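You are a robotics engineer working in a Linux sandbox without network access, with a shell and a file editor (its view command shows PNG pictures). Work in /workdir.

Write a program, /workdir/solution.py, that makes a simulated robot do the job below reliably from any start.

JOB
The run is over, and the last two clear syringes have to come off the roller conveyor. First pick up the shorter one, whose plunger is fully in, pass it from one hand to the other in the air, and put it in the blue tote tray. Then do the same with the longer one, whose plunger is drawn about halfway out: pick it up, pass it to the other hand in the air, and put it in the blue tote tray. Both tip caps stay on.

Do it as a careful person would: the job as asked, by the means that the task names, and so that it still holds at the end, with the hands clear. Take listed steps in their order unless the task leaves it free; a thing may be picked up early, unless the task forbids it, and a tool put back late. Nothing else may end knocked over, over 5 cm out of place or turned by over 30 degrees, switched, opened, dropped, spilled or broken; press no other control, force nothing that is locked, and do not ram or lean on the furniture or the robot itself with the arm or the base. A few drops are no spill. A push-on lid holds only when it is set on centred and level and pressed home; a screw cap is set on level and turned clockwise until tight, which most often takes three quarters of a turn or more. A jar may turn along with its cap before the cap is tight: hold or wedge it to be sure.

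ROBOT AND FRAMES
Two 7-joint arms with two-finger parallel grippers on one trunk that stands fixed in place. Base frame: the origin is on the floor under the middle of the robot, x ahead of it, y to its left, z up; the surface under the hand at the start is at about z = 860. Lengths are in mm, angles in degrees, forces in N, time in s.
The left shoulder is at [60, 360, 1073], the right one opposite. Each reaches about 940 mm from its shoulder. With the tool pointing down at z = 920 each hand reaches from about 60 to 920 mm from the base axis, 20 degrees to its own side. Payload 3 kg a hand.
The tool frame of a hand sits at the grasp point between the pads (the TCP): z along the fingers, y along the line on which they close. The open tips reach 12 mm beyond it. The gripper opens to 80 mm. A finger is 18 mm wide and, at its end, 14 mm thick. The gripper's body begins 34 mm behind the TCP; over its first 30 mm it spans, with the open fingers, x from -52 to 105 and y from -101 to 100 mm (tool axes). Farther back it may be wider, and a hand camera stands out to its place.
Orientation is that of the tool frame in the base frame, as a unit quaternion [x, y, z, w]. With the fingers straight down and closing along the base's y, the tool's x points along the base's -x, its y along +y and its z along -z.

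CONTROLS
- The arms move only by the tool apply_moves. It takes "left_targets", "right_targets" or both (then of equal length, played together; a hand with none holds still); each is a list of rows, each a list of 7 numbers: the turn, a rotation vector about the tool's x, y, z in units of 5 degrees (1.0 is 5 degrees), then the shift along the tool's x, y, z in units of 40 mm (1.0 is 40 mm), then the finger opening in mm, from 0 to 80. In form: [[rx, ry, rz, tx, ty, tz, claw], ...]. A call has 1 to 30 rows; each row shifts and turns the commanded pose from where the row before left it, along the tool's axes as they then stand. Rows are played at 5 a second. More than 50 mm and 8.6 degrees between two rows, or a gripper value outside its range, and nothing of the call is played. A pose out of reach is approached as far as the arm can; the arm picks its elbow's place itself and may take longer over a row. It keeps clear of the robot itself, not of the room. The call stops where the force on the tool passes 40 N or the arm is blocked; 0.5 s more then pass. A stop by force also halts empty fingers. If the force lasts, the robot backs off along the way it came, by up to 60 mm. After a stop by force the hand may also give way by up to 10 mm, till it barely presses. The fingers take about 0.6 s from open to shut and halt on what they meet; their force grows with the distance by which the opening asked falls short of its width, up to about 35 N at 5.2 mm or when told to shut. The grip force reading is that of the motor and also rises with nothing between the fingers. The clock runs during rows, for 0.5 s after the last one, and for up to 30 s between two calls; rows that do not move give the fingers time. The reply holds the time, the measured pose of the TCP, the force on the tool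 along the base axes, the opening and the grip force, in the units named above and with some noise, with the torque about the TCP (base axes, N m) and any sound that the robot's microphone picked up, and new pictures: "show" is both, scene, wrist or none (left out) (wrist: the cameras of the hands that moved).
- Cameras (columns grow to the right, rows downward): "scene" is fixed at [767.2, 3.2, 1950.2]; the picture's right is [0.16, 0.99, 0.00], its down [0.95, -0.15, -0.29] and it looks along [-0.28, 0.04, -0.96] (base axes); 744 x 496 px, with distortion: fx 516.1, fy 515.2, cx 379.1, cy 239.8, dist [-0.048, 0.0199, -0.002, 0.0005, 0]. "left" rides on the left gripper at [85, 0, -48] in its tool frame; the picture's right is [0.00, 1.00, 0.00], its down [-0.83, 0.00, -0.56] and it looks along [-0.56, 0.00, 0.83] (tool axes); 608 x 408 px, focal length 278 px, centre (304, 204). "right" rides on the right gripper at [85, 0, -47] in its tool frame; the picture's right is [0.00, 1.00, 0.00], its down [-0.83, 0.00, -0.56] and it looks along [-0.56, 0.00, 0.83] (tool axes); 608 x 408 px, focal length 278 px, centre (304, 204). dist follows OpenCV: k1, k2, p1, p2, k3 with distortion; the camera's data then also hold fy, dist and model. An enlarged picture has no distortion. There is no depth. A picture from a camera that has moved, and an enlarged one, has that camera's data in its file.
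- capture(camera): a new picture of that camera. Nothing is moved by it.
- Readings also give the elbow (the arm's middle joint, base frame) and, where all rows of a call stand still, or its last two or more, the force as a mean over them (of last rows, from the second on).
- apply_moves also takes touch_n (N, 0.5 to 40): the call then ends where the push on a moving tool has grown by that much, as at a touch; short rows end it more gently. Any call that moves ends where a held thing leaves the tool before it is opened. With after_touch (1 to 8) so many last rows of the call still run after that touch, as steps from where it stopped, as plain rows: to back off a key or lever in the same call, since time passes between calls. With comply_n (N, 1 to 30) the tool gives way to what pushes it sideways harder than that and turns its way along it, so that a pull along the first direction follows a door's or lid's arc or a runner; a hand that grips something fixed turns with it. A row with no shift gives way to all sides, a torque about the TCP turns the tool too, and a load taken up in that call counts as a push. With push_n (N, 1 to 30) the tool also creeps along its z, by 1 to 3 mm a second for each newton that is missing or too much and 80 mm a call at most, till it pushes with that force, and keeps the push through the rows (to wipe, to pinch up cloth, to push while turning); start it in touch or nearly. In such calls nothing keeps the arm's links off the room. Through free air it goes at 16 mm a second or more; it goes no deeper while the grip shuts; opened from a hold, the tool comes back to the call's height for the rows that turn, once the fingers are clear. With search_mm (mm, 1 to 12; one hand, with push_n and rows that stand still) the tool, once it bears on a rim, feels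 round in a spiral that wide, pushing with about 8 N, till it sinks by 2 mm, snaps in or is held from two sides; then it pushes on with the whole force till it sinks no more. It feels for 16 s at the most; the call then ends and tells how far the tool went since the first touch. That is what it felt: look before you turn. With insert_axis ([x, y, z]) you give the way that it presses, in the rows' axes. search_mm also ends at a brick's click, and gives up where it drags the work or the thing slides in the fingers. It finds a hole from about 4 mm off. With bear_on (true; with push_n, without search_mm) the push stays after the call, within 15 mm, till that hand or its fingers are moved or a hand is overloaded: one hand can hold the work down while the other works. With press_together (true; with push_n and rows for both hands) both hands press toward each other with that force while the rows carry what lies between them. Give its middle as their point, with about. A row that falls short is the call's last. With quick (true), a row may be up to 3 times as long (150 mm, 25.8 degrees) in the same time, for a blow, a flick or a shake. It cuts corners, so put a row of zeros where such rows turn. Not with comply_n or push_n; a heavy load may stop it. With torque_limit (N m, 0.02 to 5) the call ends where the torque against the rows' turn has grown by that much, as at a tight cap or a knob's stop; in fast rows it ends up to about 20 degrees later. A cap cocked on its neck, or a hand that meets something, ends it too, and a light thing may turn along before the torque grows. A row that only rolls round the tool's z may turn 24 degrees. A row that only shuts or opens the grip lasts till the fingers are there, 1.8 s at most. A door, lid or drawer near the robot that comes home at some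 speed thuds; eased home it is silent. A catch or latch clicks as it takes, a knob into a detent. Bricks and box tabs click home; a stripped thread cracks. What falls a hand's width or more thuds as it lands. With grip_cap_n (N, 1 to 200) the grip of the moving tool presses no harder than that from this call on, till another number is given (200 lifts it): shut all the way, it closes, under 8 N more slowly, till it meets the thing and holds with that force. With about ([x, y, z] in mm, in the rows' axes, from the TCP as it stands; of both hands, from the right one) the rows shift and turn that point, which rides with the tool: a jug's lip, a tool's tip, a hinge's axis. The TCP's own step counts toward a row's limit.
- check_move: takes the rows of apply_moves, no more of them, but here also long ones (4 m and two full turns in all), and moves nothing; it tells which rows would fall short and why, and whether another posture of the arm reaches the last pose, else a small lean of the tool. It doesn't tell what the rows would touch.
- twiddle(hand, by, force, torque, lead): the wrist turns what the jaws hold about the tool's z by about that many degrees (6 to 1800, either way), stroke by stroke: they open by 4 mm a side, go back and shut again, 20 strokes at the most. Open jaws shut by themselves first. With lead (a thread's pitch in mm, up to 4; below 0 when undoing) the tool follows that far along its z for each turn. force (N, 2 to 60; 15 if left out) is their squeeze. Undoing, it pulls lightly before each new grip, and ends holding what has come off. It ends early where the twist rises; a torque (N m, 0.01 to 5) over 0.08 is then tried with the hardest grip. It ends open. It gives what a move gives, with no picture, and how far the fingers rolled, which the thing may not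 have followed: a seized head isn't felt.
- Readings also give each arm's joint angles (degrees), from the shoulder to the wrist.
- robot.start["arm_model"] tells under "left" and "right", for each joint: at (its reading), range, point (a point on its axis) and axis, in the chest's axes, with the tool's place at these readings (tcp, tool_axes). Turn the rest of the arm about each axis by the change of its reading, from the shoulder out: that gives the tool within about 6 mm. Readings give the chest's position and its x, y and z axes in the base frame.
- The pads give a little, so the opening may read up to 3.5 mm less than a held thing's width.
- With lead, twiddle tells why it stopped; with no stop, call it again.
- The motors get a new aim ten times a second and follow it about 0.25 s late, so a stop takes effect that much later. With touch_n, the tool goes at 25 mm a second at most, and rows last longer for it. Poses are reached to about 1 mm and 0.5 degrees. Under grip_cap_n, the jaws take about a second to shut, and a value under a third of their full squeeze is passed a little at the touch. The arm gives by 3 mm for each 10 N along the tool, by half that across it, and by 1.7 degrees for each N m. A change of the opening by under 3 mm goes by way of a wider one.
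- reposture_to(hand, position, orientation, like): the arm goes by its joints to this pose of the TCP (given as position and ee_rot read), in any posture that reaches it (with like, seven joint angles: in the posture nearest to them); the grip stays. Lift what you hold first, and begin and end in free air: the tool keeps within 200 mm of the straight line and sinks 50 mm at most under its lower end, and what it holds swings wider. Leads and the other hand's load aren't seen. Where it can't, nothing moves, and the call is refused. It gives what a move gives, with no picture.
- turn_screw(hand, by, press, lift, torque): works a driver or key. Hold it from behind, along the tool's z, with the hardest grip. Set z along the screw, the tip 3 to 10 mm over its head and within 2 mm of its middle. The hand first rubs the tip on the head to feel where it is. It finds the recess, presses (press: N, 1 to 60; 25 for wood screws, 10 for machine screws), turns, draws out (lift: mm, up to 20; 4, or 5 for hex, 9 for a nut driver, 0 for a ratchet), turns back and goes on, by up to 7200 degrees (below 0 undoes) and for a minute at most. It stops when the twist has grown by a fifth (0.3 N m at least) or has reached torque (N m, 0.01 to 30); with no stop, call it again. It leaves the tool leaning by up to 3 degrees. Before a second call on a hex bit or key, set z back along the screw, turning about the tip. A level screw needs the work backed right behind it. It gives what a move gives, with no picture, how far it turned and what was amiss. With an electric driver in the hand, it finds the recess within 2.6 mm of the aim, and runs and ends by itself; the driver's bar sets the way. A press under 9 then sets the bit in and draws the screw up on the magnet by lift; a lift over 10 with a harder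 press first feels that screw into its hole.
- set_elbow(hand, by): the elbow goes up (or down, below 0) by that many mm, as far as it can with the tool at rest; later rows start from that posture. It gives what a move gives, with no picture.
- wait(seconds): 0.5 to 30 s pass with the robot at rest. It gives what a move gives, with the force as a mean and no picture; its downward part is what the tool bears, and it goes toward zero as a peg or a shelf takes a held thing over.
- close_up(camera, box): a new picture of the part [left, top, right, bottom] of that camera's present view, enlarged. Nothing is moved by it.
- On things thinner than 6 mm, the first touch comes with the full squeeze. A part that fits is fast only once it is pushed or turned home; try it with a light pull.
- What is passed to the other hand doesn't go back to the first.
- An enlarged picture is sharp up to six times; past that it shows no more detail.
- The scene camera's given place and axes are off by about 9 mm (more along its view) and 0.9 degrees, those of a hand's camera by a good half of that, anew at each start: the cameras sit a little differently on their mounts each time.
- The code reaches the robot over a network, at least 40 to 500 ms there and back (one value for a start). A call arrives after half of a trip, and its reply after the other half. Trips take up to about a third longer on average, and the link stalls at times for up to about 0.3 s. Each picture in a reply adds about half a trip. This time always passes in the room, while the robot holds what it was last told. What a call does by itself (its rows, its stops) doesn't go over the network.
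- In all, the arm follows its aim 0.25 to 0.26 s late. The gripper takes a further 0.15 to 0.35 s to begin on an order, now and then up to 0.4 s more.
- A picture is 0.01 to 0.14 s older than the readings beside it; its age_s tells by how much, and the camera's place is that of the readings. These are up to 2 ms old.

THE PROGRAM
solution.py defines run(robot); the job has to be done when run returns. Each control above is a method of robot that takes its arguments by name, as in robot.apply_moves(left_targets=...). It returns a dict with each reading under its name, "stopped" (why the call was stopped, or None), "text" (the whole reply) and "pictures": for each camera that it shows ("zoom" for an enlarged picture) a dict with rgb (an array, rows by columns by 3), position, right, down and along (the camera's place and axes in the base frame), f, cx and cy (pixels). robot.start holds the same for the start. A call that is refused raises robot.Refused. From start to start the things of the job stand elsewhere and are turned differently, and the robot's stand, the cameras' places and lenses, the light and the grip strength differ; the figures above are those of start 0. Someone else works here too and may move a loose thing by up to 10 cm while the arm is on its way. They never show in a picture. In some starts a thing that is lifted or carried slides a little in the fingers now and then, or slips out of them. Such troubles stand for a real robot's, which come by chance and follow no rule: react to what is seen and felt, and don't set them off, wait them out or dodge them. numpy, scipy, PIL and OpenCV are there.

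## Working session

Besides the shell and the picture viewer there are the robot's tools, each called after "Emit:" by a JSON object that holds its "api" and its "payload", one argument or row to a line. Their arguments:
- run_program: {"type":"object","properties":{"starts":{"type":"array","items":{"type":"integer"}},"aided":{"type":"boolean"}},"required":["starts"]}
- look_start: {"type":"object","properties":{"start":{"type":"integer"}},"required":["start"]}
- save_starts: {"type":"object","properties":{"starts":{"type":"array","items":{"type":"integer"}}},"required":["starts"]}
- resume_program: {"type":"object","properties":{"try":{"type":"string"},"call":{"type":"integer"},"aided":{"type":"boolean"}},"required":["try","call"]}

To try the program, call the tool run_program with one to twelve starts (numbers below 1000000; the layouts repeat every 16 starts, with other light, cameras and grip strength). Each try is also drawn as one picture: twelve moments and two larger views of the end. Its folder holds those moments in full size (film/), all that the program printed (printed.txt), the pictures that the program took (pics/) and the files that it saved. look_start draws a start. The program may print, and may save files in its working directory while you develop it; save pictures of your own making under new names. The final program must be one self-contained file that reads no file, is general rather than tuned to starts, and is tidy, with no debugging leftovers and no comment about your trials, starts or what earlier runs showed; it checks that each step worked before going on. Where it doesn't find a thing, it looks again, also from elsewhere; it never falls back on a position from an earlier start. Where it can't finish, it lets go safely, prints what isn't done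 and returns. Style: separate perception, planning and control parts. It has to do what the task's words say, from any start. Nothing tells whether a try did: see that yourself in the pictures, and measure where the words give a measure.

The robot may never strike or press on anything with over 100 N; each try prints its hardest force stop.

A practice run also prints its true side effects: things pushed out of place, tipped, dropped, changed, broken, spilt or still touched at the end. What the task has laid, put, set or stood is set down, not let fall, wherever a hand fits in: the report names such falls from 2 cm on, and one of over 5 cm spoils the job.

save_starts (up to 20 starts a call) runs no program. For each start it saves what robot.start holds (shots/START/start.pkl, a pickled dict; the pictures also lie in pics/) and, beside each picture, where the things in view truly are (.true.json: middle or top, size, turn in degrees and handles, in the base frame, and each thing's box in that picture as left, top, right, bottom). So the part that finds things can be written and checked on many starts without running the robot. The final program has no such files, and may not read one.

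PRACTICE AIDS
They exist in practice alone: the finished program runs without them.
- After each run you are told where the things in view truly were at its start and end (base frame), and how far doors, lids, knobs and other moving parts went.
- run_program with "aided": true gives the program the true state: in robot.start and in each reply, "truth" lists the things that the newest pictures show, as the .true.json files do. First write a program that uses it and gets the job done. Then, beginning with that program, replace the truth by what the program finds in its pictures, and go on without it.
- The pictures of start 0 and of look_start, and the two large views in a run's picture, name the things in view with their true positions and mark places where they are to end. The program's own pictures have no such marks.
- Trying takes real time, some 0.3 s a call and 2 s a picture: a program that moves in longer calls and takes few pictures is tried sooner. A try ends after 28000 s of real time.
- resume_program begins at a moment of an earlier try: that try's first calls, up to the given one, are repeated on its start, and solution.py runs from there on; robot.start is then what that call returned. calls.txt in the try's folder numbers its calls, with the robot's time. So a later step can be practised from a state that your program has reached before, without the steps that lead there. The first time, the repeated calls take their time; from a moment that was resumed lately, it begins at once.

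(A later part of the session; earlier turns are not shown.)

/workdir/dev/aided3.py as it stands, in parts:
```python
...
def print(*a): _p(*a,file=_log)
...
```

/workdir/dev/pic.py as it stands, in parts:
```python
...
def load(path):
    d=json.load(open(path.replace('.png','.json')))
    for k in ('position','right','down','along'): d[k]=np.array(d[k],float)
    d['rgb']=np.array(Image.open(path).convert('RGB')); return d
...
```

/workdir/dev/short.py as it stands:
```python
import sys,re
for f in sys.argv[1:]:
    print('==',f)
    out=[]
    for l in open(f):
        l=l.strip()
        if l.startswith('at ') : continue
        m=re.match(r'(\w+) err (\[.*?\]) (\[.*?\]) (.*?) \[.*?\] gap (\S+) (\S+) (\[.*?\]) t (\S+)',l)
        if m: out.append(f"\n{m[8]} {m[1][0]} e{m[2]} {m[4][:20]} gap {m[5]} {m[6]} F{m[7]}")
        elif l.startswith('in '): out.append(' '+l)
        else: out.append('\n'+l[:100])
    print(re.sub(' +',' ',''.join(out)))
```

Emit:
{"api": "run_program", "payload": {
  "starts": [9,10,11,12,13,14,15,16,17,18,19,20],
  "aided": true
}}

```text
start 9: the program ran to its end; ended at 108 s after 42 calls; force stops 0; side effects: none; picture: runs/008_start9/film.png
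truly, at the start (base frame, mm): syringe middle [770.0, -316.0, 890.0], turned 45.0 degrees; blue tote tray middle [554.0, 79.0, 883.0], turned 149.0 degrees; syringe middle [659.0, -429.0, 890.0], turned -135.0 degrees; tip cap middle [723.0, -269.0, 891.0], turned 45.0 degrees; tip cap middle [612.0, -383.0, 890.0], turned -135.0 degrees; syringe plunger middle [785.0, -331.0, 890.0], slid to -0.0 (shut 0.0, open 66.0); batch card middle [644.0, 176.0, 860.0], turned 139.0 degrees; roller chain middle [641.0, -434.0, 879.0], slid to -0.0 (shut -4.0, open 36.0); kitchen scale middle [746.0, 350.0, 869.0], turned 135.0 degrees; syringe plunger middle [698.0, -469.0, 890.0], slid to 35.0 (shut 0.0, open 66.0); kitchen scale tare button middle [768.0, 450.0, 879.0], slid to -0.0 (shut 0.0, open 2.0); conveyor emergency stop middle [822.0, 197.0, 951.0], slid to 0.0 (shut 0.0, open 8.0)
truly, at the end (base frame, mm): syringe middle [526.0, 109.0, 875.0], turned -30.0 degrees; blue tote tray middle [554.0, 79.0, 883.0], turned 149.0 degrees; syringe middle [578.0, 58.0, 875.0], turned 148.0 degrees; roller chain middle [641.0, -434.0, 879.0], slid to 0.0 (shut -4.0, open 36.0); syringe plunger middle [536.0, 127.0, 876.0], slid to 0.0 (shut 0.0, open 66.0); batch card middle [644.0, 176.0, 860.0], turned 139.0 degrees; syringe plunger middle [606.0, 106.0, 878.0], slid to 35.0 (shut 0.0, open 66.0); kitchen scale middle [746.0, 350.0, 869.0], turned 135.0 degrees; tip cap middle [493.0, 52.0, 872.0], turned -30.0 degrees; kitchen scale tare button middle [768.0, 450.0, 879.0], slid to -0.0 (shut 0.0, open 2.0); tip cap middle [544.0, 1.0, 872.0], turned 148.0 degrees; conveyor emergency stop middle [822.0, 197.0, 951.0], slid to 0.0 (shut 0.0, open 8.0)
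truly, parts that move: syringe plunger slides from 0 (shut) to 66 (open) mm: -0 at the start, -0 to 35 on the way, 35 at the end; roller chain slides from -4 (shut) to 36 (open) mm: -0 at the start, -0 to -0 on the way, 0 at the end; kitchen scale tare button slides from 0 (shut) to 2 (open) mm: -0 at the start, -0 to -0 on the way, -0 at the end; conveyor emergency stop slides from 0 (shut) to 8 (open) mm: 0 at the start, 0 to 0 on the way, 0 at the end; syringe box lid turns from 0 (shut) to 125 (open) degrees: 110.2 at the start, 110.2 to 110.2 on the way, 110.2 at the end; speed dial turns from 0 (shut) to 100 (open) degrees: 50 at the start, 50 to 50 on the way, 50 at the end; line main switch turns from 0 (shut) to 90 (open) degrees: 90 at the start, 90 to 90 on the way, 90 at the end; counter zero button slides from 0 (shut) to 4 (open) mm: -0 at the start, -0 to -0 on the way, -0 at the end

start 10: the program ran to its end; ended at 89 s after 42 calls; force stops 0; side effects: none; picture: runs/008_start10/film.png
truly, at the start (base frame, mm): syringe middle [699.0, -316.0, 890.0], turned 45.0 degrees; blue tote tray middle [419.0, 202.0, 882.0], turned -42.0 degrees; syringe middle [588.0, -429.0, 890.0], turned -135.0 degrees; batch card middle [714.0, 35.0, 860.0], turned 139.0 degrees; conveyor emergency stop middle [751.0, 197.0, 951.0], slid to 0.0 (shut 0.0, open 8.0); kitchen scale tare button middle [697.0, 450.0, 879.0], slid to -0.0 (shut 0.0, open 2.0); speed dial middle [808.0, 158.0, 933.0], turned to 50.0 degrees (shut 0.0, open 100.0); kitchen scale middle [675.0, 350.0, 869.0], turned 135.0 degrees; tip cap middle [653.0, -269.0, 891.0], turned 45.0 degrees; line main switch middle [816.0, 262.0, 932.0], turned to 90.0 degrees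 (shut 0.0, open 90.0)
truly, at the end (base frame, mm): syringe middle [400.0, 233.0, 875.0], turned -40.0 degrees; blue tote tray middle [419.0, 202.0, 882.0], turned -42.0 degrees; syringe middle [443.0, 177.0, 875.0], turned 138.0 degrees; syringe plunger middle [413.0, 248.0, 876.0], slid to 0.0 (shut 0.0, open 66.0); roller chain middle [571.0, -434.0, 879.0], slid to -0.0 (shut -4.0, open 36.0); syringe plunger middle [480.0, 219.0, 878.0], slid to 35.0 (shut 0.0, open 66.0); tip cap middle [356.0, 183.0, 872.0], turned -40.0 degrees; kitchen scale middle [675.0, 350.0, 869.0], turned 135.0 degrees; tip cap middle [399.0, 128.0, 872.0], turned 138.0 degrees; kitchen scale tare button middle [697.0, 450.0, 879.0], slid to -0.0 (shut 0.0, open 2.0); conveyor emergency stop middle [751.0, 197.0, 951.0], slid to 0.0 (shut 0.0, open 8.0); line main switch middle [816.0, 262.0, 932.0], turned to 90.0 degrees (shut 0.0, open 90.0)
truly, parts that move: conveyor emergency stop slides from 0 (shut) to 8 (open) mm: 0 at the start, 0 to 0 on the way, 0 at the end; kitchen scale tare button slides from 0 (shut) to 2 (open) mm: -0 at the start, -0 to -0 on the way, -0 at the end; speed dial turns from 0 (shut) to 100 (open) degrees: 50 at the start, 50 to 50 on the way, 50 at the end; line main switch turns from 0 (shut) to 90 (open) degrees: 90 at the start, 90 to 90 on the way, 90 at the end; syringe plunger slides from 0 (shut) to 66 (open) mm: -0 at the start, -0 to 35 on the way, 35 at the end; roller chain slides from -4 (shut) to 36 (open) mm: -0 at the start, -0 to -0 on the way, -0 at the end; syringe box lid turns from 0 (shut) to 125 (open) degrees: 110.2 at the start, 110.2 to 110.2 on the way, 110.2 at the end; counter zero button slides from 0 (shut) to 4 (open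) mm: -0 at the start, -0 to -0 on the way, -0 at the end

start 11: the program ran to its end; ended at 108 s after 42 calls; force stops 0; side effects: none; picture: runs/008_start11/film.png
truly, at the start (base frame, mm): syringe middle [735.0, -281.0, 890.0], turned 45.0 degrees; blue tote tray middle [388.0, 214.0, 882.0], turned 26.0 degrees; syringe middle [623.0, -394.0, 890.0], turned -135.0 degrees; batch card middle [652.0, 168.0, 860.0], turned 139.0 degrees; conveyor emergency stop middle [786.0, 232.0, 951.0], slid to 0.0 (shut 0.0, open 8.0); tip cap middle [688.0, -234.0, 891.0], turned 45.0 degrees; kitchen scale tare button middle [733.0, 485.0, 879.0], slid to -0.0 (shut 0.0, open 2.0)
truly, at the end (base frame, mm): syringe middle [423.0, 222.0, 875.0], turned -153.0 degrees; blue tote tray middle [387.0, 213.0, 882.0], turned 26.0 degrees; syringe middle [360.0, 207.0, 875.0], turned 25.0 degrees; tip cap middle [394.0, 281.0, 872.0], turned -152.0 degrees; roller chain middle [606.0, -399.0, 879.0], slid to -0.0 (shut -4.0, open 36.0); syringe plunger middle [433.0, 203.0, 876.0], slid to -0.0 (shut 0.0, open 66.0); tip cap middle [329.0, 265.0, 872.0], turned 25.0 degrees; syringe plunger middle [387.0, 157.0, 878.0], slid to 35.0 (shut 0.0, open 66.0); kitchen scale middle [711.0, 385.0, 869.0], turned 135.0 degrees; batch card middle [652.0, 168.0, 860.0], turned 139.0 degrees; conveyor emergency stop middle [786.0, 232.0, 951.0], slid to 0.0 (shut 0.0, open 8.0); kitchen scale tare button middle [733.0, 485.0, 879.0], slid to -0.0 (shut 0.0, open 2.0)
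truly, parts that move: conveyor emergency stop slides from 0 (shut) to 8 (open) mm: 0 at the start, 0 to 0 on the way, 0 at the end; kitchen scale tare button slides from 0 (shut) to 2 (open) mm: -0 at the start, -0 to -0 on the way, -0 at the end; syringe plunger slides from 0 (shut) to 66 (open) mm: -0 at the start, -0 to 35 on the way, 35 at the end; roller chain slides from -4 (shut) to 36 (open) mm: -0 at the start, -0 to -0 on the way, -0 at the end; syringe box lid turns from 0 (shut) to 125 (open) degrees: 110.2 at the start, 110.2 to 110.2 on the way, 110.2 at the end; speed dial turns from 0 (shut) to 100 (open) degrees: 50 at the start, 50 to 50 on the way, 50 at the end; line main switch turns from 0 (shut) to 90 (open) degrees: 90 at the start, 90 to 90 on the way, 90 at the end

start 12: the program ran to its end; ended at 109 s after 42 calls; force stops 0; side effects: none; picture: runs/008_start12/film.png
truly, at the start (base frame, mm): syringe middle [735.0, -281.0, 890.0], turned 45.0 degrees; blue tote tray middle [429.0, 172.0, 882.0], turned -142.0 degrees; syringe middle [623.0, -394.0, 890.0], turned -135.0 degrees; tip cap middle [688.0, -234.0, 891.0], turned 45.0 degrees; batch card middle [619.0, 202.0, 860.0], turned 139.0 degrees; tip cap middle [577.0, -347.0, 890.0], turned -135.0 degrees; conveyor emergency stop middle [786.0, 232.0, 951.0], slid to 0.0 (shut 0.0, open 8.0)
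truly, at the end (base frame, mm): syringe middle [468.0, 185.0, 875.0], turned -140.0 degrees; blue tote tray middle [433.0, 174.0, 882.0], turned -142.0 degrees; syringe middle [403.0, 159.0, 875.0], turned 39.0 degrees; roller chain middle [606.0, -399.0, 879.0], slid to 0.0 (shut -4.0, open 36.0); tip cap middle [427.0, 237.0, 872.0], turned -140.0 degrees; tip cap middle [361.0, 209.0, 872.0], turned 39.0 degrees; syringe plunger middle [481.0, 169.0, 876.0], slid to 0.0 (shut 0.0, open 66.0); syringe plunger middle [439.0, 116.0, 878.0], slid to 35.0 (shut 0.0, open 66.0); batch card middle [619.0, 202.0, 860.0], turned 139.0 degrees; kitchen scale middle [711.0, 385.0, 869.0], turned 135.0 degrees; conveyor emergency stop middle [786.0, 232.0, 951.0], slid to 0.0 (shut 0.0, open 8.0); kitchen scale tare button middle [733.0, 485.0, 879.0], slid to -0.0 (shut 0.0, open 2.0)
truly, parts that move: conveyor emergency stop slides from 0 (shut) to 8 (open) mm: 0 at the start, 0 to 0 on the way, 0 at the end; syringe plunger slides from 0 (shut) to 66 (open) mm: -0 at the start, -0 to 35 on the way, 35 at the end; roller chain slides from -4 (shut) to 36 (open) mm: -0 at the start, -0 to -0 on the way, 0 at the end; syringe box lid turns from 0 (shut) to 125 (open) degrees: 110.2 at the start, 110.2 to 110.2 on the way, 110.2 at the end; speed dial turns from 0 (shut) to 100 (open) degrees: 50 at the start, 50 to 50 on the way, 50 at the end; line main switch turns from 0 (shut) to 90 (open) degrees: 90 at the start, 90 to 90 on the way, 90 at the end; kitchen scale tare button slides from 0 (shut) to 2 (open) mm: -0 at the start, -0 to -0 on the way, -0 at the end; counter zero button slides from 0 (shut) to 4 (open) mm: -0 at the start, -0 to -0 on the way, -0 at the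 end

start 13: the program ran to its end; ended at 104 s after 45 calls; force stops 0; side effects: syringe was dropped, not set down; syringe was let fall 5 cm into its place; picture: runs/008_start13/film.png
truly, at the start (base frame, mm): syringe middle [699.0, -316.0, 890.0], turned 45.0 degrees; blue tote tray middle [610.0, -56.0, 883.0], turned 128.0 degrees; syringe middle [588.0, -429.0, 890.0], turned -135.0 degrees; conveyor emergency stop middle [751.0, 197.0, 951.0], slid to 0.0 (shut 0.0, open 8.0); tip cap middle [541.0, -383.0, 890.0], turned -135.0 degrees; kitchen scale middle [675.0, 350.0, 869.0], turned 135.0 degrees; speed dial middle [808.0, 158.0, 933.0], turned to 50.0 degrees (shut 0.0, open 100.0); tip cap middle [653.0, -269.0, 891.0], turned 45.0 degrees; batch card middle [713.0, 83.0, 860.0], turned 139.0 degrees; roller chain middle [571.0, -434.0, 879.0], slid to -0.0 (shut -4.0, open 36.0); line main switch middle [816.0, 262.0, 932.0], turned to 90.0 degrees (shut 0.0, open 90.0); syringe plunger middle [628.0, -469.0, 890.0], slid to 35.0 (shut 0.0, open 66.0); counter zero button middle [857.0, 229.0, 929.0], slid to -0.0 (shut 0.0, open 4.0); syringe plunger middle [714.0, -331.0, 890.0], slid to -0.0 (shut 0.0, open 66.0); kitchen scale tare button middle [697.0, 450.0, 879.0], slid to -0.0 (shut 0.0, open 2.0); jog button middle [887.0, 199.0, 929.0], slid to -0.0 (shut 0.0, open 4.0)
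truly, at the end (base frame, mm): syringe middle [596.0, -22.0, 875.0], turned -51.0 degrees; blue tote tray middle [610.0, -56.0, 883.0], turned 128.0 degrees; syringe middle [635.0, -70.0, 875.0], turned 130.0 degrees; roller chain middle [571.0, -434.0, 879.0], slid to -0.0 (shut -4.0, open 36.0); kitchen scale middle [675.0, 350.0, 869.0], turned 135.0 degrees; tip cap middle [585.0, -113.0, 872.0], turned 130.0 degrees; tip cap middle [544.0, -63.0, 872.0], turned -51.0 degrees; conveyor emergency stop middle [751.0, 197.0, 951.0], slid to 0.0 (shut 0.0, open 8.0); syringe plunger middle [613.0, -10.0, 876.0], slid to 0.0 (shut 0.0, open 66.0); syringe plunger middle [678.0, -34.0, 878.0], slid to 35.0 (shut 0.0, open 66.0)
truly, parts that move: conveyor emergency stop slides from 0 (shut) to 8 (open) mm: 0 at the start, 0 to 0 on the way, 0 at the end; speed dial turns from 0 (shut) to 100 (open) degrees: 50 at the start, 50 to 50 on the way, 50 at the end; roller chain slides from -4 (shut) to 36 (open) mm: -0 at the start, -0 to -0 on the way, -0 at the end; line main switch turns from 0 (shut) to 90 (open) degrees: 90 at the start, 90 to 90 on the way, 90 at the end; syringe plunger slides from 0 (shut) to 66 (open) mm: 35 at the start, -0 to 35 on the way, 35 at the end; counter zero button slides from 0 (shut) to 4 (open) mm: -0 at the start, -0 to -0 on the way, -0 at the end; kitchen scale tare button slides from 0 (shut) to 2 (open) mm: -0 at the start, -0 to -0 on the way, -0 at the end; jog button slides from 0 (shut) to 4 (open) mm: -0 at the start, -0 to -0 on the way, -0 at the end

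start 14: the program ran to its end; ended at 108 s after 42 calls; force stops 0; side effects: none; picture: runs/008_start14/film.png
truly, at the start (base frame, mm): syringe middle [664.0, -351.0, 890.0], turned 45.0 degrees; blue tote tray middle [348.0, 177.0, 882.0], turned 88.0 degrees; syringe middle [553.0, -465.0, 890.0], turned -135.0 degrees; conveyor emergency stop middle [716.0, 161.0, 951.0], slid to 0.0 (shut 0.0, open 8.0); batch card middle [696.0, -17.0, 860.0], turned 139.0 degrees; speed dial middle [773.0, 122.0, 933.0], turned to 50.0 degrees (shut 0.0, open 100.0); line main switch middle [781.0, 226.0, 932.0], turned to 90.0 degrees (shut 0.0, open 90.0); tip cap middle [617.0, -305.0, 891.0], turned 45.0 degrees; counter zero button middle [822.0, 194.0, 929.0], slid to -0.0 (shut 0.0, open 4.0); jog button middle [851.0, 164.0, 929.0], slid to -0.0 (shut 0.0, open 4.0); kitchen scale tare button middle [662.0, 414.0, 879.0], slid to -0.0 (shut 0.0, open 2.0); kitchen scale middle [640.0, 315.0, 869.0], turned 135.0 degrees; conveyor stop button middle [881.0, 134.0, 929.0], slid to -0.0 (shut 0.0, open 4.0); conveyor start button middle [911.0, 105.0, 929.0], slid to -0.0 (shut 0.0, open 4.0)
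truly, at the end (base frame, mm): syringe middle [363.0, 212.0, 875.0], turned -90.0 degrees; blue tote tray middle [348.0, 177.0, 882.0], turned 88.0 degrees; syringe middle [342.0, 146.0, 875.0], turned 88.0 degrees; roller chain middle [535.0, -470.0, 879.0], slid to -0.0 (shut -4.0, open 36.0); syringe plunger middle [384.0, 212.0, 876.0], slid to 0.0 (shut 0.0, open 66.0); kitchen scale middle [640.0, 315.0, 869.0], turned 135.0 degrees; syringe plunger middle [398.0, 145.0, 878.0], slid to 35.0 (shut 0.0, open 66.0); tip cap middle [297.0, 214.0, 872.0], turned -90.0 degrees; kitchen scale tare button middle [662.0, 414.0, 879.0], slid to -0.0 (shut 0.0, open 2.0); conveyor emergency stop middle [716.0, 161.0, 951.0], slid to 0.0 (shut 0.0, open 8.0); tip cap middle [276.0, 148.0, 872.0], turned 88.0 degrees; line main switch middle [781.0, 226.0, 932.0], turned to 90.0 degrees (shut 0.0, open 90.0); speed dial middle [773.0, 122.0, 933.0], turned to 50.0 degrees (shut 0.0, open 100.0)
truly, parts that move: conveyor emergency stop slides from 0 (shut) to 8 (open) mm: 0 at the start, 0 to 0 on the way, 0 at the end; speed dial turns from 0 (shut) to 100 (open) degrees: 50 at the start, 50 to 50 on the way, 50 at the end; line main switch turns from 0 (shut) to 90 (open) degrees: 90 at the start, 90 to 90 on the way, 90 at the end; counter zero button slides from 0 (shut) to 4 (open) mm: -0 at the start, -0 to -0 on the way, -0 at the end; jog button slides from 0 (shut) to 4 (open) mm: -0 at the start, -0 to -0 on the way, -0 at the end; kitchen scale tare button slides from 0 (shut) to 2 (open) mm: -0 at the start, -0 to -0 on the way, -0 at the end; conveyor stop button slides from 0 (shut) to 4 (open) mm: -0 at the start, -0 to -0 on the way, -0 at the end; conveyor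 start button slides from 0 (shut) to 4 (open) mm: -0 at the start, -0 to -0 on the way, -0 at the end

start 15: the program ran to its end; ended at 99 s after 42 calls; force stops 0; side effects: none; picture: runs/008_start15/film.png
truly, at the start (base frame, mm): syringe middle [735.0, -281.0, 890.0], turned 45.0 degrees; blue tote tray middle [361.0, 269.0, 882.0], turned -127.0 degrees; syringe middle [623.0, -394.0, 890.0], turned -135.0 degrees; batch card middle [602.0, 218.0, 860.0], turned 139.0 degrees; conveyor emergency stop middle [786.0, 232.0, 951.0], slid to 0.0 (shut 0.0, open 8.0); speed dial middle [844.0, 193.0, 933.0], turned to 50.0 degrees (shut 0.0, open 100.0); line main switch middle [851.0, 297.0, 932.0], turned to 90.0 degrees (shut 0.0, open 90.0); tip cap middle [688.0, -234.0, 891.0], turned 45.0 degrees; kitchen scale tare button middle [733.0, 485.0, 879.0], slid to -0.0 (shut 0.0, open 2.0); kitchen scale middle [711.0, 385.0, 869.0], turned 135.0 degrees; counter zero button middle [892.0, 264.0, 929.0], slid to -0.0 (shut 0.0, open 4.0); jog button middle [922.0, 235.0, 929.0], slid to -0.0 (shut 0.0, open 4.0)
truly, at the end (base frame, mm): syringe middle [397.0, 290.0, 875.0], turned -125.0 degrees; blue tote tray middle [361.0, 269.0, 882.0], turned -127.0 degrees; syringe middle [337.0, 243.0, 875.0], turned 53.0 degrees; syringe plunger middle [414.0, 278.0, 876.0], slid to -0.0 (shut 0.0, open 66.0); roller chain middle [606.0, -399.0, 879.0], slid to -0.0 (shut -4.0, open 36.0); tip cap middle [343.0, 328.0, 872.0], turned -125.0 degrees; syringe plunger middle [382.0, 210.0, 878.0], slid to 35.0 (shut 0.0, open 66.0); tip cap middle [284.0, 283.0, 872.0], turned 53.0 degrees; batch card middle [602.0, 218.0,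 860.0], turned 139.0 degrees; kitchen scale middle [711.0, 385.0, 869.0], turned 135.0 degrees; conveyor emergency stop middle [786.0, 232.0, 951.0], slid to 0.0 (shut 0.0, open 8.0)
truly, parts that move: conveyor emergency stop slides from 0 (shut) to 8 (open) mm: 0 at the start, 0 to 0 on the way, 0 at the end; speed dial turns from 0 (shut) to 100 (open) degrees: 50 at the start, 50 to 50 on the way, 50 at the end; line main switch turns from 0 (shut) to 90 (open) degrees: 90 at the start, 90 to 90 on the way, 90 at the end; kitchen scale tare button slides from 0 (shut) to 2 (open) mm: -0 at the start, -0 to -0 on the way, -0 at the end; counter zero button slides from 0 (shut) to 4 (open) mm: -0 at the start, -0 to -0 on the way, -0 at the end; jog button slides from 0 (shut) to 4 (open) mm: -0 at the start, -0 to -0 on the way, -0 at the end; syringe plunger slides from 0 (shut) to 66 (open) mm: -0 at the start, -0 to 35 on the way, 35 at the end; roller chain slides from -4 (shut) to 36 (open) mm: -0 at the start, -0 to -0 on the way, -0 at the end

start 16: the program ran to its end; ended at 108 s after 42 calls; force stops 0; side effects: none; picture: runs/008_start16/film.png
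truly, at the start (base frame, mm): syringe middle [735.0, -281.0, 890.0], turned 45.0 degrees; blue tote tray middle [479.0, 257.0, 883.0], turned 58.0 degrees; syringe middle [623.0, -394.0, 890.0], turned -135.0 degrees; batch card middle [658.0, 162.0, 860.0], turned 139.0 degrees; conveyor emergency stop middle [786.0, 232.0, 951.0], slid to 0.0 (shut 0.0, open 8.0); speed dial middle [844.0, 193.0, 933.0], turned to 50.0 degrees (shut 0.0, open 100.0)
truly, at the end (base frame, mm): syringe middle [508.0, 280.0, 875.0], turned -120.0 degrees; blue tote tray middle [479.0, 257.0, 883.0], turned 58.0 degrees; syringe middle [462.0, 234.0, 875.0], turned 58.0 degrees; tip cap middle [451.0, 314.0, 872.0], turned -120.0 degrees; tip cap middle [405.0, 267.0, 872.0], turned 58.0 degrees; syringe plunger middle [526.0, 269.0, 876.0], slid to 0.0 (shut 0.0, open 66.0); roller chain middle [606.0, -399.0, 879.0], slid to -0.0 (shut -4.0, open 36.0); syringe plunger middle [510.0, 206.0, 878.0], slid to 35.0 (shut 0.0, open 66.0); kitchen scale middle [711.0, 385.0, 869.0], turned 135.0 degrees; batch card middle [658.0, 162.0, 860.0], turned 139.0 degrees; conveyor emergency stop middle [786.0, 232.0, 951.0], slid to 0.0 (shut 0.0, open 8.0); kitchen scale tare button middle [733.0, 485.0, 879.0], slid to -0.0 (shut 0.0, open 2.0)
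truly, parts that move: conveyor emergency stop slides from 0 (shut) to 8 (open) mm: 0 at the start, 0 to 0 on the way, 0 at the end; speed dial turns from 0 (shut) to 100 (open) degrees: 50 at the start, 50 to 50 on the way, 50 at the end; syringe plunger slides from 0 (shut) to 66 (open) mm: -0 at the start, -0 to 35 on the way, 35 at the end; roller chain slides from -4 (shut) to 36 (open) mm: -0 at the start, -0 to -0 on the way, -0 at the end; syringe box lid turns from 0 (shut) to 125 (open) degrees: 110.2 at the start, 110.2 to 110.2 on the way, 110.2 at the end; line main switch turns from 0 (shut) to 90 (open) degrees: 90 at the start, 90 to 90 on the way, 90 at the end; kitchen scale tare button slides from 0 (shut) to 2 (open) mm: -0 at the start, -0 to -0 on the way, -0 at the end; counter zero button slides from 0 (shut) to 4 (open) mm: -0 at the start, -0 to -0 on the way, -0 at the end

start 17: the program ran to its end; ended at 90 s after 42 calls; force stops 1, the hardest at 40 N; side effects: none; picture: runs/008_start17/film.png
truly, at the start (base frame, mm): syringe middle [664.0, -351.0, 890.0], turned 45.0 degrees; blue tote tray middle [363.0, 136.0, 883.0], turned -60.0 degrees; syringe middle [553.0, -465.0, 890.0], turned -135.0 degrees; kitchen scale middle [640.0, 315.0, 869.0], turned 135.0 degrees; kitchen scale tare button middle [662.0, 414.0, 879.0], slid to -0.0 (shut 0.0, open 2.0); batch card middle [575.0, 104.0, 860.0], turned 139.0 degrees; conveyor emergency stop middle [716.0, 161.0, 951.0], slid to 0.0 (shut 0.0, open 8.0); tip cap middle [617.0, -305.0, 891.0], turned 45.0 degrees; speed dial middle [773.0, 122.0, 933.0], turned to 50.0 degrees (shut 0.0, open 100.0); line main switch middle [781.0, 226.0, 932.0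], turned to 90.0 degrees (shut 0.0, open 90.0); syringe plunger middle [679.0, -366.0, 890.0], slid to -0.0 (shut 0.0, open 66.0); counter zero button middle [822.0, 194.0, 929.0], slid to -0.0 (shut 0.0, open 4.0); jog button middle [851.0, 164.0, 929.0], slid to -0.0 (shut 0.0, open 4.0); tip cap middle [506.0, -418.0, 890.0], turned -135.0 degrees; conveyor stop button middle [881.0, 134.0, 929.0], slid to -0.0 (shut 0.0, open 4.0)
truly, at the end (base frame, mm): syringe middle [356.0, 174.0, 875.0], turned -58.0 degrees; blue tote tray middle [364.0, 136.0, 883.0], turned -60.0 degrees; syringe middle [375.0, 107.0, 875.0], turned 120.0 degrees; roller chain middle [535.0, -470.0, 879.0], slid to -0.0 (shut -4.0, open 36.0); syringe plunger middle [374.0, 185.0, 876.0], slid to 0.0 (shut 0.0, open 66.0); kitchen scale middle [640.0, 315.0, 869.0], turned 135.0 degrees; syringe plunger middle [423.0, 135.0, 878.0], slid to 35.0 (shut 0.0, open 66.0); tip cap middle [299.0, 140.0, 872.0], turned -58.0 degrees; conveyor emergency stop middle [716.0, 161.0, 951.0], slid to 0.0 (shut 0.0, open 8.0); batch card middle [575.0, 104.0, 860.0], turned 139.0 degrees; tip cap middle [318.0, 73.0, 872.0], turned 120.0 degrees; line main switch middle [781.0, 226.0, 932.0], turned to 90.0 degrees (shut 0.0, open 90.0); speed dial middle [773.0, 122.0, 933.0], turned to 50.0 degrees (shut 0.0, open 100.0)
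truly, parts that move: kitchen scale tare button slides from 0 (shut) to 2 (open) mm: -0 at the start, -0 to -0 on the way, -0 at the end; conveyor emergency stop slides from 0 (shut) to 8 (open) mm: 0 at the start, 0 to 0 on the way, 0 at the end; speed dial turns from 0 (shut) to 100 (open) degrees: 50 at the start, 50 to 50 on the way, 50 at the end; line main switch turns from 0 (shut) to 90 (open) degrees: 90 at the start, 90 to 90 on the way, 90 at the end; syringe plunger slides from 0 (shut) to 66 (open) mm: -0 at the start, -0 to 35 on the way, 35 at the end; counter zero button slides from 0 (shut) to 4 (open) mm: -0 at the start, -0 to -0 on the way, -0 at the end; jog button slides from 0 (shut) to 4 (open) mm: -0 at the start, -0 to -0 on the way, -0 at the end; conveyor stop button slides from 0 (shut) to 4 (open) mm: -0 at the start, -0 to -0 on the way, -0 at the end

start 18: the program ran to its end; ended at 108 s after 42 calls; force stops 0; side effects: none; picture: runs/008_start18/film.png
truly, at the start (base frame, mm): syringe middle [699.0, -387.0, 890.0], turned 45.0 degrees; blue tote tray middle [496.0, 27.0, 882.0], turned -162.0 degrees; syringe middle [588.0, -500.0, 890.0], turned -135.0 degrees; kitchen scale tare button middle [697.0, 379.0, 879.0], slid to -0.0 (shut 0.0, open 2.0); kitchen scale middle [675.0, 279.0, 869.0], turned 135.0 degrees; tip cap middle [653.0, -340.0, 891.0], turned 45.0 degrees; conveyor emergency stop middle [751.0, 126.0, 951.0], slid to 0.0 (shut 0.0, open 8.0); line main switch middle [816.0, 191.0, 932.0], turned to 90.0 degrees (shut 0.0, open 90.0); tip cap middle [541.0, -453.0, 890.0], turned -135.0 degrees; syringe plunger middle [714.0, -402.0, 890.0], slid to -0.0 (shut 0.0, open 66.0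); counter zero button middle [857.0, 158.0, 929.0], slid to -0.0 (shut 0.0, open 4.0); speed dial middle [808.0, 87.0, 933.0], turned to 50.0 degrees (shut 0.0, open 100.0); roller chain middle [571.0, -505.0, 879.0], slid to -0.0 (shut -4.0, open 36.0); sponge middle [905.0, 410.0, 876.0]; batch card middle [728.0, -49.0, 860.0], turned 139.0 degrees; jog button middle [887.0, 129.0, 929.0], slid to -0.0 (shut 0.0, open 4.0)
truly, at the end (base frame, mm): syringe middle [533.0, 25.0, 875.0], turned -161.0 degrees; blue tote tray middle [496.0, 27.0, 882.0], turned -162.0 degrees; syringe middle [462.0, 15.0, 875.0], turned 18.0 degrees; roller chain middle [571.0, -505.0, 879.0], slid to -0.0 (shut -4.0, open 36.0); kitchen scale middle [675.0, 279.0, 869.0], turned 135.0 degrees; tip cap middle [513.0, 88.0, 872.0], turned -161.0 degrees; tip cap middle [441.0, 78.0, 872.0], turned 18.0 degrees; syringe plunger middle [480.0, -38.0, 878.0], slid to 35.0 (shut 0.0, open 66.0); conveyor emergency stop middle [751.0, 126.0, 951.0], slid to 0.0 (shut 0.0, open 8.0); syringe plunger middle [540.0, 5.0, 876.0], slid to -0.0 (shut 0.0, open 66.0)
truly, parts that move: kitchen scale tare button slides from 0 (shut) to 2 (open) mm: -0 at the start, -0 to -0 on the way, -0 at the end; conveyor emergency stop slides from 0 (shut) to 8 (open) mm: 0 at the start, 0 to 0 on the way, 0 at the end; line main switch turns from 0 (shut) to 90 (open) degrees: 90 at the start, 90 to 90 on the way, 90 at the end; syringe plunger slides from 0 (shut) to 66 (open) mm: -0 at the start, -0 to 35 on the way, -0 at the end; counter zero button slides from 0 (shut) to 4 (open) mm: -0 at the start, -0 to -0 on the way, -0 at the end; speed dial turns from 0 (shut) to 100 (open) degrees: 50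 at the start, 50 to 50 on the way, 50 at the end; roller chain slides from -4 (shut) to 36 (open) mm: -0 at the start, -0 to -0 on the way, -0 at the end; jog button slides from 0 (shut) to 4 (open) mm: -0 at the start, -0 to -0 on the way, -0 at the end

start 19: the program ran to its end; ended at 92 s after 42 calls; force stops 0; side effects: none; picture: runs/008_start19/film.png
truly, at the start (base frame, mm): syringe middle [699.0, -387.0, 890.0], turned 45.0 degrees; blue tote tray middle [520.0, -18.0, 883.0], turned -38.0 degrees; syringe middle [588.0, -500.0, 890.0], turned -135.0 degrees; tip cap middle [653.0, -340.0, 891.0], turned 45.0 degrees; tip cap middle [541.0, -453.0, 890.0], turned -135.0 degrees; syringe plunger middle [714.0, -402.0, 890.0], slid to -0.0 (shut 0.0, open 66.0); conveyor emergency stop middle [751.0, 126.0, 951.0], slid to 0.0 (shut 0.0, open 8.0); roller chain middle [571.0, -505.0, 879.0], slid to -0.0 (shut -4.0, open 36.0); kitchen scale middle [675.0, 279.0, 869.0], turned 135.0 degrees; syringe plunger middle [628.0, -540.0, 890.0], slid to 35.0 (shut 0.0, open 66.0); line main switch middle [816.0, 191.0, 932.0], turned to 90.0 degrees (shut 0.0, open 90.0); speed dial middle [808.0, 87.0, 933.0], turned to 50.0 degrees (shut 0.0, open 100.0); kitchen scale tare button middle [697.0, 379.0, 879.0], slid to -0.0 (shut 0.0, open 2.0); counter zero button middle [857.0, 158.0, 929.0], slid to -0.0 (shut 0.0, open 4.0); batch card middle [711.0, 11.0, 860.0], turned 139.0 degrees
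truly, at the end (base frame, mm): syringe middle [501.0, 13.0, 875.0], turned -36.0 degrees; blue tote tray middle [520.0, -18.0, 883.0], turned -38.0 degrees; syringe middle [542.0, -43.0, 875.0], turned 141.0 degrees; roller chain middle [571.0, -505.0, 879.0], slid to 0.0 (shut -4.0, open 36.0); tip cap middle [501.0, -95.0, 872.0], turned 141.0 degrees; kitchen scale middle [675.0, 279.0, 869.0], turned 135.0 degrees; kitchen scale tare button middle [697.0, 379.0, 879.0], slid to -0.0 (shut 0.0, open 2.0); tip cap middle [460.0, -39.0, 872.0], turned -36.0 degrees; conveyor emergency stop middle [751.0, 126.0, 951.0], slid to 0.0 (shut 0.0, open 8.0); syringe plunger middle [514.0, 30.0, 876.0], slid to 0.0 (shut 0.0, open 66.0); syringe plunger middle [576.0, 2.0, 878.0], slid to 35.0 (shut 0.0, open 66.0)
truly, parts that move: syringe plunger slides from 0 (shut) to 66 (open) mm: -0 at the start, -0 to 35 on the way, 35 at the end; conveyor emergency stop slides from 0 (shut) to 8 (open) mm: 0 at the start, 0 to 0 on the way, 0 at the end; roller chain slides from -4 (shut) to 36 (open) mm: -0 at the start, -0 to -0 on the way, 0 at the end; line main switch turns from 0 (shut) to 90 (open) degrees: 90 at the start, 90 to 90 on the way, 90 at the end; speed dial turns from 0 (shut) to 100 (open) degrees: 50 at the start, 50 to 50 on the way, 50 at the end; kitchen scale tare button slides from 0 (shut) to 2 (open) mm: -0 at the start, -0 to -0 on the way, -0 at the end; counter zero button slides from 0 (shut) to 4 (open) mm: -0 at the start, -0 to -0 on the way, -0 at the end; syringe box lid turns from 0 (shut) to 125 (open) degrees: 110.2 at the start, 110.2 to 110.2 on the way, 110.2 at the end

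start 20: the program ran to its end; ended at 90 s after 42 calls; force stops 0; side effects: none; picture: runs/008_start20/film.png
truly, at the start (base frame, mm): syringe middle [699.0, -316.0, 890.0], turned 45.0 degrees; blue tote tray middle [354.0, 233.0, 882.0], turned -24.0 degrees; syringe middle [588.0, -429.0, 890.0], turned -135.0 degrees; batch card middle [574.0, 175.0, 860.0], turned 139.0 degrees; conveyor emergency stop middle [751.0, 197.0, 951.0], slid to 0.0 (shut 0.0, open 8.0); kitchen scale tare button middle [697.0, 450.0, 879.0], slid to -0.0 (shut 0.0, open 2.0); kitchen scale middle [675.0, 350.0, 869.0], turned 135.0 degrees; speed dial middle [808.0, 158.0, 933.0], turned to 50.0 degrees (shut 0.0, open 100.0); line main switch middle [816.0, 262.0, 932.0], turned to 90.0 degrees (shut 0.0, open 90.0)
truly, at the end (base frame, mm): syringe middle [328.0, 257.0, 875.0], turned -24.0 degrees; blue tote tray middle [354.0, 233.0, 882.0], turned -24.0 degrees; syringe middle [384.0, 211.0, 875.0], turned 156.0 degrees; syringe plunger middle [407.0, 262.0, 878.0], slid to 35.0 (shut 0.0, open 66.0); roller chain middle [571.0, -434.0, 879.0], slid to -0.0 (shut -4.0, open 36.0); syringe plunger middle [337.0, 276.0, 876.0], slid to 0.0 (shut 0.0, open 66.0); tip cap middle [300.0, 198.0, 872.0], turned -24.0 degrees; tip cap middle [358.0, 150.0, 872.0], turned 156.0 degrees; kitchen scale middle [675.0, 350.0, 869.0], turned 135.0 degrees; batch card middle [574.0, 175.0, 860.0], turned 139.0 degrees; conveyor emergency stop middle [751.0, 197.0, 951.0], slid to 0.0 (shut 0.0, open 8.0); line main switch middle [816.0, 262.0, 932.0], turned to 90.0 degrees (shut 0.0, open 90.0)
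truly, parts that move: conveyor emergency stop slides from 0 (shut) to 8 (open) mm: 0 at the start, 0 to 0 on the way, 0 at the end; kitchen scale tare button slides from 0 (shut) to 2 (open) mm: -0 at the start, -0 to -0 on the way, -0 at the end; speed dial turns from 0 (shut) to 100 (open) degrees: 50 at the start, 50 to 50 on the way, 50 at the end; line main switch turns from 0 (shut) to 90 (open) degrees: 90 at the start, 90 to 90 on the way, 90 at the end; syringe plunger slides from 0 (shut) to 66 (open) mm: -0 at the start, -0 to 35 on the way, 0 at the end; roller chain slides from -4 (shut) to 36 (open) mm: -0 at the start, -0 to -0 on the way, -0 at the end; syringe box lid turns from 0 (shut) to 125 (open) degrees: 110.2 at the start, 110.2 to 110.2 on the way, 110.2 at the end; counter zero button slides from 0 (shut) to 4 (open) mm: -0 at the start, -0 to -0 on the way, -0 at the end
```

```bash
cd /workdir; grep -H "MOVED" runs/008*/log.txt | cut -c1-150; grep -H "40 N (" runs/008*/log.txt | cut -c1-110; for s in 9 10 11 12 13 14 15 16 17 18 19 20; do python3 - <<EOF
import re,numpy as np
v=[]
for l in open('runs/008_start$s/log.txt'):
    m=re.search(r'in (\w+) \[(.*?)\] (\S+) (\S+)',l)
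    if m:
        q=np.array(m[2].split(),float)
        if abs(q[1])<3 and q[2]<13: v.append(f"{m[1][0]}{q[0]:.0f},{q[2]:.0f}"+('' if m[4]=='90' else '/'+m[4]))
print($s,' '.join(v))
EOF
done;  python3 dev/short.py runs/008_start13/log.txt | sed -n '24,60p' | cut -c1-150
```

```text
runs/008_start12/log.txt:TRAY MOVED [433.0, 174.0, 882.0] -142.0
runs/008_start17/log.txt:left err [-0.6  -0.31  4.7 ] [-0.22 -0.06  0.2 ] stopped in row 13 (left hand): the f
runs/008_start17/log.txt:      TEXT ['stops so far: 1, the hardest at 40 N', 'stopped in row 13 (left hand): t
9 r22,12 r22,8 r22,8 r21,7 r21,7 r22,7 r22,7 r22,8 l-11,-1 l-11,-1 l-11,-1 l-11,-0 l-10,-1 l-11,-1 r24,12 r24,8 r24,8 r24,8/89 r24,8/89 r24,8 r24,7 r24,8 l-10,-0 l-10,-0 l-10,0 l-10,-0 l-10,-0 l-10,0 l-10,2/93
10 r23,11 r23,7 r24,6 r24,6/89 r23,9/94 r24,9 r23,9 r24,9 l-10,-2 l-10,-2 l-9,-2 l-9,-2/87 l-9,-2/87 l-9,-2/87 l-10,4/93 r22,12 r22,5 r22,5 r22,3 r22,3 r22,4 r22,3 r22,3 l-13,3 l-13,2 l-13,2 l-13,2/89 l-13,2/89 l-13,3/89 l-12,6/92
11 r24,11 r24,5 r24,5 r23,4/89 r24,5/89 r24,5 r24,4 r23,4 l-9,3 l-9,3 l-9,3 l-9,3/91 l-9,2/91 l-9,2/91 l-9,4/93 r23,12 r23,7 r22,6 r23,5/89 r22,6 r23,6 r23,6 r22,5 l-9,-1 l-9,-1 l-9,-1 l-9,-1/91 l-9,-0 l-9,-1
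12 r21,11 r21,6 r22,6 r22,8/93 r21,10/94 r21,12 r21,13 r21,13 l-13,-6 l-13,-6 l-13,-6 l-13,-6/81 l-13,-6/80 l-13,-7/84 l-13,3/93 r22,12 r23,6 r23,6 r22,5 r22,7 r23,7 r22,7 r22,7 l-11,-3 l-11,-3 l-11,-3 l-11,-3 l-11,-3 l-10,-3
13 r22,12 r22,6 r23,6 r22,6/89 r22,6 r22,5 r23,5 r23,6 l-10,1 l-10,1 l-10,1 l-10,0 l-10,1 l-9,1 l-9,3/93 r23,12 r23,5 r23,5 r23,5/89 r23,5/89 r23,4 r23,4 r23,4 l-9,2 l-10,2 l-10,2 l-9,2/87 l-9,2/87 l-9,1/88
14 r22,11 r22,7 r22,5 r23,5 r23,5 r23,5 r23,5 r23,5 l-12,0 l-12,0 l-12,0 l-12,1/89 l-12,1 l-12,0 l-13,3/93 r23,11 r23,5 r23,5 r23,5 r23,4 r22,3 r22,4 r22,4 l-10,2 l-10,2 l-10,2 l-10,2/91 l-10,2 l-10,2/91 l-10,3/92
15 r22,11 r22,8 r22,7 r23,7/89 r23,7/89 r23,7 r23,7 r23,7 l-15,-3 l-15,-3 l-15,-3 l-15,-3 l-16,-3 l-15,-4 l-15,1/93 r22,11 r23,5 r23,5 r23,4/89 r23,4 r23,4 r23,5 r23,5 l-10,4 l-11,4 l-11,4 l-11,4 l-11,4 l-11,4 l-11,6/92
16 r21,12 r22,8 r21,7 r22,6/89 r22,9/92 r21,12 r22,11 r21,12 l-13,-2 l-13,-3 l-13,-3 l-13,-3/87 l-12,-3/88 l-13,-3/88 l-13,2/93 r22,12 r23,7 r22,6 r23,5/89 r23,6/89 r23,6 r23,6 r23,6 l-13,5 l-13,5 l-13,5 l-13,5/91 l-13,5/91 l-13,5/91
17 r22,12 r22,6 r22,5 r22,4/89 r22,4/89 r22,5 r22,4 r22,5 l-13,-2/91 l-13,-2 l-13,-2 l-13,-2 l-14,-2 l-13,-2 l-12,2/93 r22,12 r24,6 r23,6 r23,9 r23,10 r23,9 r23,9 r23,9 l-11,-3 l-11,-3 l-12,-2 l-12,-3 l-12,-3 l-12,-2 l-11,2/93
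18 r22,11/91 r22,8 r22,8 r22,7 r22,7 r22,7 r22,8 r22,7 l-13,2/91 l-13,2 l-13,2 l-13,2 l-13,2 l-14,2 l-14,4/93 r20,12 r19,5 r19,5 r20,5/89 r20,5 r19,5 r19,5 r19,5 l-15,1 l-15,0 l-15,0 l-14,1 l-14,1 l-14,1 l-14,3/92
19 r21,12 r21,8 r21,7 r21,11/93 r21,10/93 l-14,-6 l-14,-6 l-14,-6 l-14,-6/85 l-14,-7/85 l-14,-6/85 l-14,2/93 r23,10 r23,7 r23,7 r23,5 r23,6/89 r23,7 r23,6 r23,7 l-8,0 l-8,0 l-8,0 l-8,-0 l-8,0 l-8,0 l-7,2/93
20 r24,12 r25,6 r24,6 r24,6/89 r24,6/89 r24,5 r24,4 r24,5 l-13,3 l-13,3 l-13,3 l-14,4 l-13,4 l-13,3 l-13,6/93 r22,11 r21,5 r21,5 r21,5 r21,4 r21,4 r22,4 r22,4 l-6,2 l-6,2 l-6,2 l-7,2/91 l-7,3/91 l-7,2/91 l-6,4/92
39.2 l e[0.35 0.42 5.9 ] stopped in row 11 (l gap 17.2 26.8 F[1.0, -0.8, 0.0] in left [-9.37 0.28 0.88] -52.0 90
TEXT ["stopped in row 11 (left hand): the force on the tool changed by as much as was asked; the com
[588.8, -28.0, 877.9]
grip left 35 34.9 None [1.0, 0.3, 0.0] [-0.3, 0.6, -0.6] in left [-9.37 0.38 2.88] -51.0 93
41.9 l e[-0.85 1.72 -0.4 ] None gap 34.9 0.0 F[0.8, -0.6, -0.1]
45.5 l e[-0.2 -3.8 0.7] None gap 34.9 0.0 F[0.2, -0.3, 0.4]
47.5 r e[-0.86 1.16 0.8 ] None gap 34.3 0.1 F[-0.1, 0.1, 1.2]
48.7 r e[ 1.24 -1.44 0.1 ] None gap 34.3 0.0 F[0.3, 0.9, 1.0] in right [24. 0.18 21.99] -135.0 90
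50.9 r e[ 0.74 -1.14 11.8 ] stopped in row 8 (ri gap 34.3 0.1 F[-0.9, -0.5, 0.8]
[604.3, -445.7, 901.8]
grip right 0 17.8 None [0.4, -0.3, -1.2] [-0.2, -1.5, -0.5] in right [23.46 0.06 12. ] -135.0 90
2.4
seat None 17.9 [0.7, -0.9, 3.7] [616.1, -433.9, 903.5] in right [22.65 -0.15 5.4 ] -135.0 90
grip right 0 17.2 None [0.1, 0.0, -0.2] [0.4, 0.8, 4.1] in right [22.8 -0.15 4.96] -135.0 90
24.8
59.5 r e[-1.1 -0.59 -1.2 ] None gap 17.2 24.7 F[0.5, -0.5, 0.2] in right [23.03 0.84 4.88] -135.0 89
60.8 r e[0.7 0.11 0.8 ] None gap 17.2 25.1 F[0.7, 0.4, -0.4] in right [23.11 -0.22 4.84] -135.0 89
65.1 r e[-1.6 0.1 0.2] None gap 16.8 elbow F[229.8, -390.9, 1348.9]
65.1 l e[-1.1 1.1 0.1] None gap 34.9 elbow F[221.2, 462.8, 1335.9] in right [23.4 -0.08 3.9 ] -88.0 90
66.9 l e[0.3 1.2 0.2] None gap 45.1 0.0 F[-0.1, 0.2, 0.0] in right [23.2 -0.18 3.7 ] -88.0 90
68.7 l e[ 0. 0.2 -0.3] None gap 45.1 0.2 F[0.3, 0.2, 0.6] in right [23.3 -0.08 3.9 ] -88.0 90
grip left 0 17.3 None [-1.4, 0.3, 0.1] [1.0, 0.2, -0.9] in left [-9.4 -0.09 1.89] -88.0 90
grip right 45 45.0 None [0.2, -0.1, 0.0] [1.0, 0.4, 0.3] in left [-10.2 -0.19 1.99] -88.0 90
73.2 r e[ 0.3 -0.3 0.4] None gap 45.0 0.1 F[0.5, 0.3, -0.2] in left [-10.2 -0.19 1.99] -88.0 90
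76.4 r e[ 0.8 0.2 -0.9] None gap 45.0 0.0 F[0.2, 0.6, 0.6]
80.4 l e[-5.43 4.22 9.2 ] None gap 17.3 27.2 F[0.1, -0.1, 0.2] in left [-9.07 -0.2 1.73] 125.0 87
82.0 l e[ -4.83 5.12 134.3 ] None gap 17.3 26.5 F[0.1, -0.4, -0.4] in left [-9.47 -0.32 1.8 ] 125.0 87
97.2 l e[17.37 24.52 91.8 ] None gap 17.3 27.2 F[-0.6, -0.5, 0.4] in left [-9.4 0.45 1.41] 131.0 88
[637.1, -68.3, 963.8]
grip left 35 34.9 None [-0.4, 1.0, 0.4] [0.1, -0.4, 0.9] in left [-0.44 11.82 88.05] 130.0 93
TEXT ['heard: thud']
99.5 l e[ 17.47 24.52 -33.2 ] None gap 34.9 0.1 F[0.0, 0.5, 0.2] in left [-0.44 11.82 88.05] 130.0 93
103.5 l e[1.9 0.4 0.2] None gap 34.9 0.0 F[0.1, -0.3, 0.1]
```

```bash
cd /workdir; cat > dev/t2.py <<'EOF'
import pickle,numpy as np,cv2
from PIL import Image
from scipy.spatial.transform import Rotation as Rot
np.set_printoptions(precision=3,suppress=True)
rows=[]
for i in range(16):
    s=pickle.load(open(f'shots/{i}/start.pkl','rb'))
    r=[]
    for h in('left','right'):
        c=s['pictures'][h];R=Rot.from_quat(s[h+'_ee_rot']).as_matrix()
        if i<5: print(i,h,R.T@(c['position']-s[h+'_position']),R.T@c['along'],R.T@c['right'],c['f'],c['cx'],c['cy'])
        r.append(c['rgb'][255:375,130:480])
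    rows.append(np.hstack(r))
Image.fromarray(np.hstack([np.vstack(rows[:8]),np.vstack(rows[8:])])).save('pics/a.png')
EOF
python3 dev/t2.py; grep -A1 "^left err" runs/008_start13/log.txt | grep "t 8[0-9]\|t 9[0-9]" | cut -c1-170
```

```text
0 left [ 85.7  -0.8 -47.8] [-0.561 -0.001  0.828] [-0.     1.     0.001] 278.3 304.0 204.0
0 right [ 84.3   0.1 -47.4] [-0.562 -0.     0.827] [-0.  1.  0.] 278.3 304.0 204.0
1 left [ 85.8  -0.9 -49.1] [-0.563  0.001  0.826] [0.002 1.    0.   ] 278.3 304.0 204.0
1 right [ 86.2   0.8 -49. ] [-0.564  0.001  0.826] [ 0.002  1.    -0.   ] 278.3 304.0 204.0
2 left [ 85.2  -0.2 -49. ] [-0.563  0.001  0.826] [-0.     1.    -0.001] 278.3 304.0 204.0
2 right [ 86.4   0.1 -48.9] [-0.563  0.     0.826] [-0.001  1.    -0.001] 278.3 304.0 204.0
3 left [ 86.9   0.5 -48.9] [-0.562 -0.     0.827] [0. 1. 0.] 278.3 304.0 204.0
3 right [ 85.7  -0.5 -49.1] [-0.562  0.     0.827] [0. 1. 0.] 278.3 304.0 204.0
4 left [ 85.7   0.3 -48.9] [-0.562  0.001  0.827] [0.002 1.    0.001] 278.3 304.0 204.0
4 right [ 86.4  -0.4 -48.9] [-0.562  0.001  0.827] [0.002 1.    0.001] 278.3 304.0 204.0
left err [-5.43  4.22  9.2 ] [10.13  3.73  3.63] None [163.9, -69.9, -90.8, 86.0, -69.1, 79.8, 104.0] gap 17.3 27.2 [0.1, -0.1, 0.2] t 80.4
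left err [ -4.83   5.12 134.3 ] [10.31  3.91  3.63] None [163.7, -70.0, -90.8, 86.0, -69.0, 79.8, 103.9] gap 17.3 26.5 [0.1, -0.4, -0.4] t 82.0
left err [17.37 24.52 91.8 ] [ 7.6   1.89 -2.93] None [163.7, -77.9, -90.8, 85.2, -78.4, 82.4, 109.8] gap 17.3 27.2 [-0.6, -0.5, 0.4] t 97.2
left err [ 17.47  24.52 -33.2 ] [ 7.6   1.89 -2.93] None [163.8, -77.9, -90.8, 85.1, -78.4, 82.4, 109.8] gap 34.9 0.1 [0.0, 0.5, 0.2] t 99.5
```

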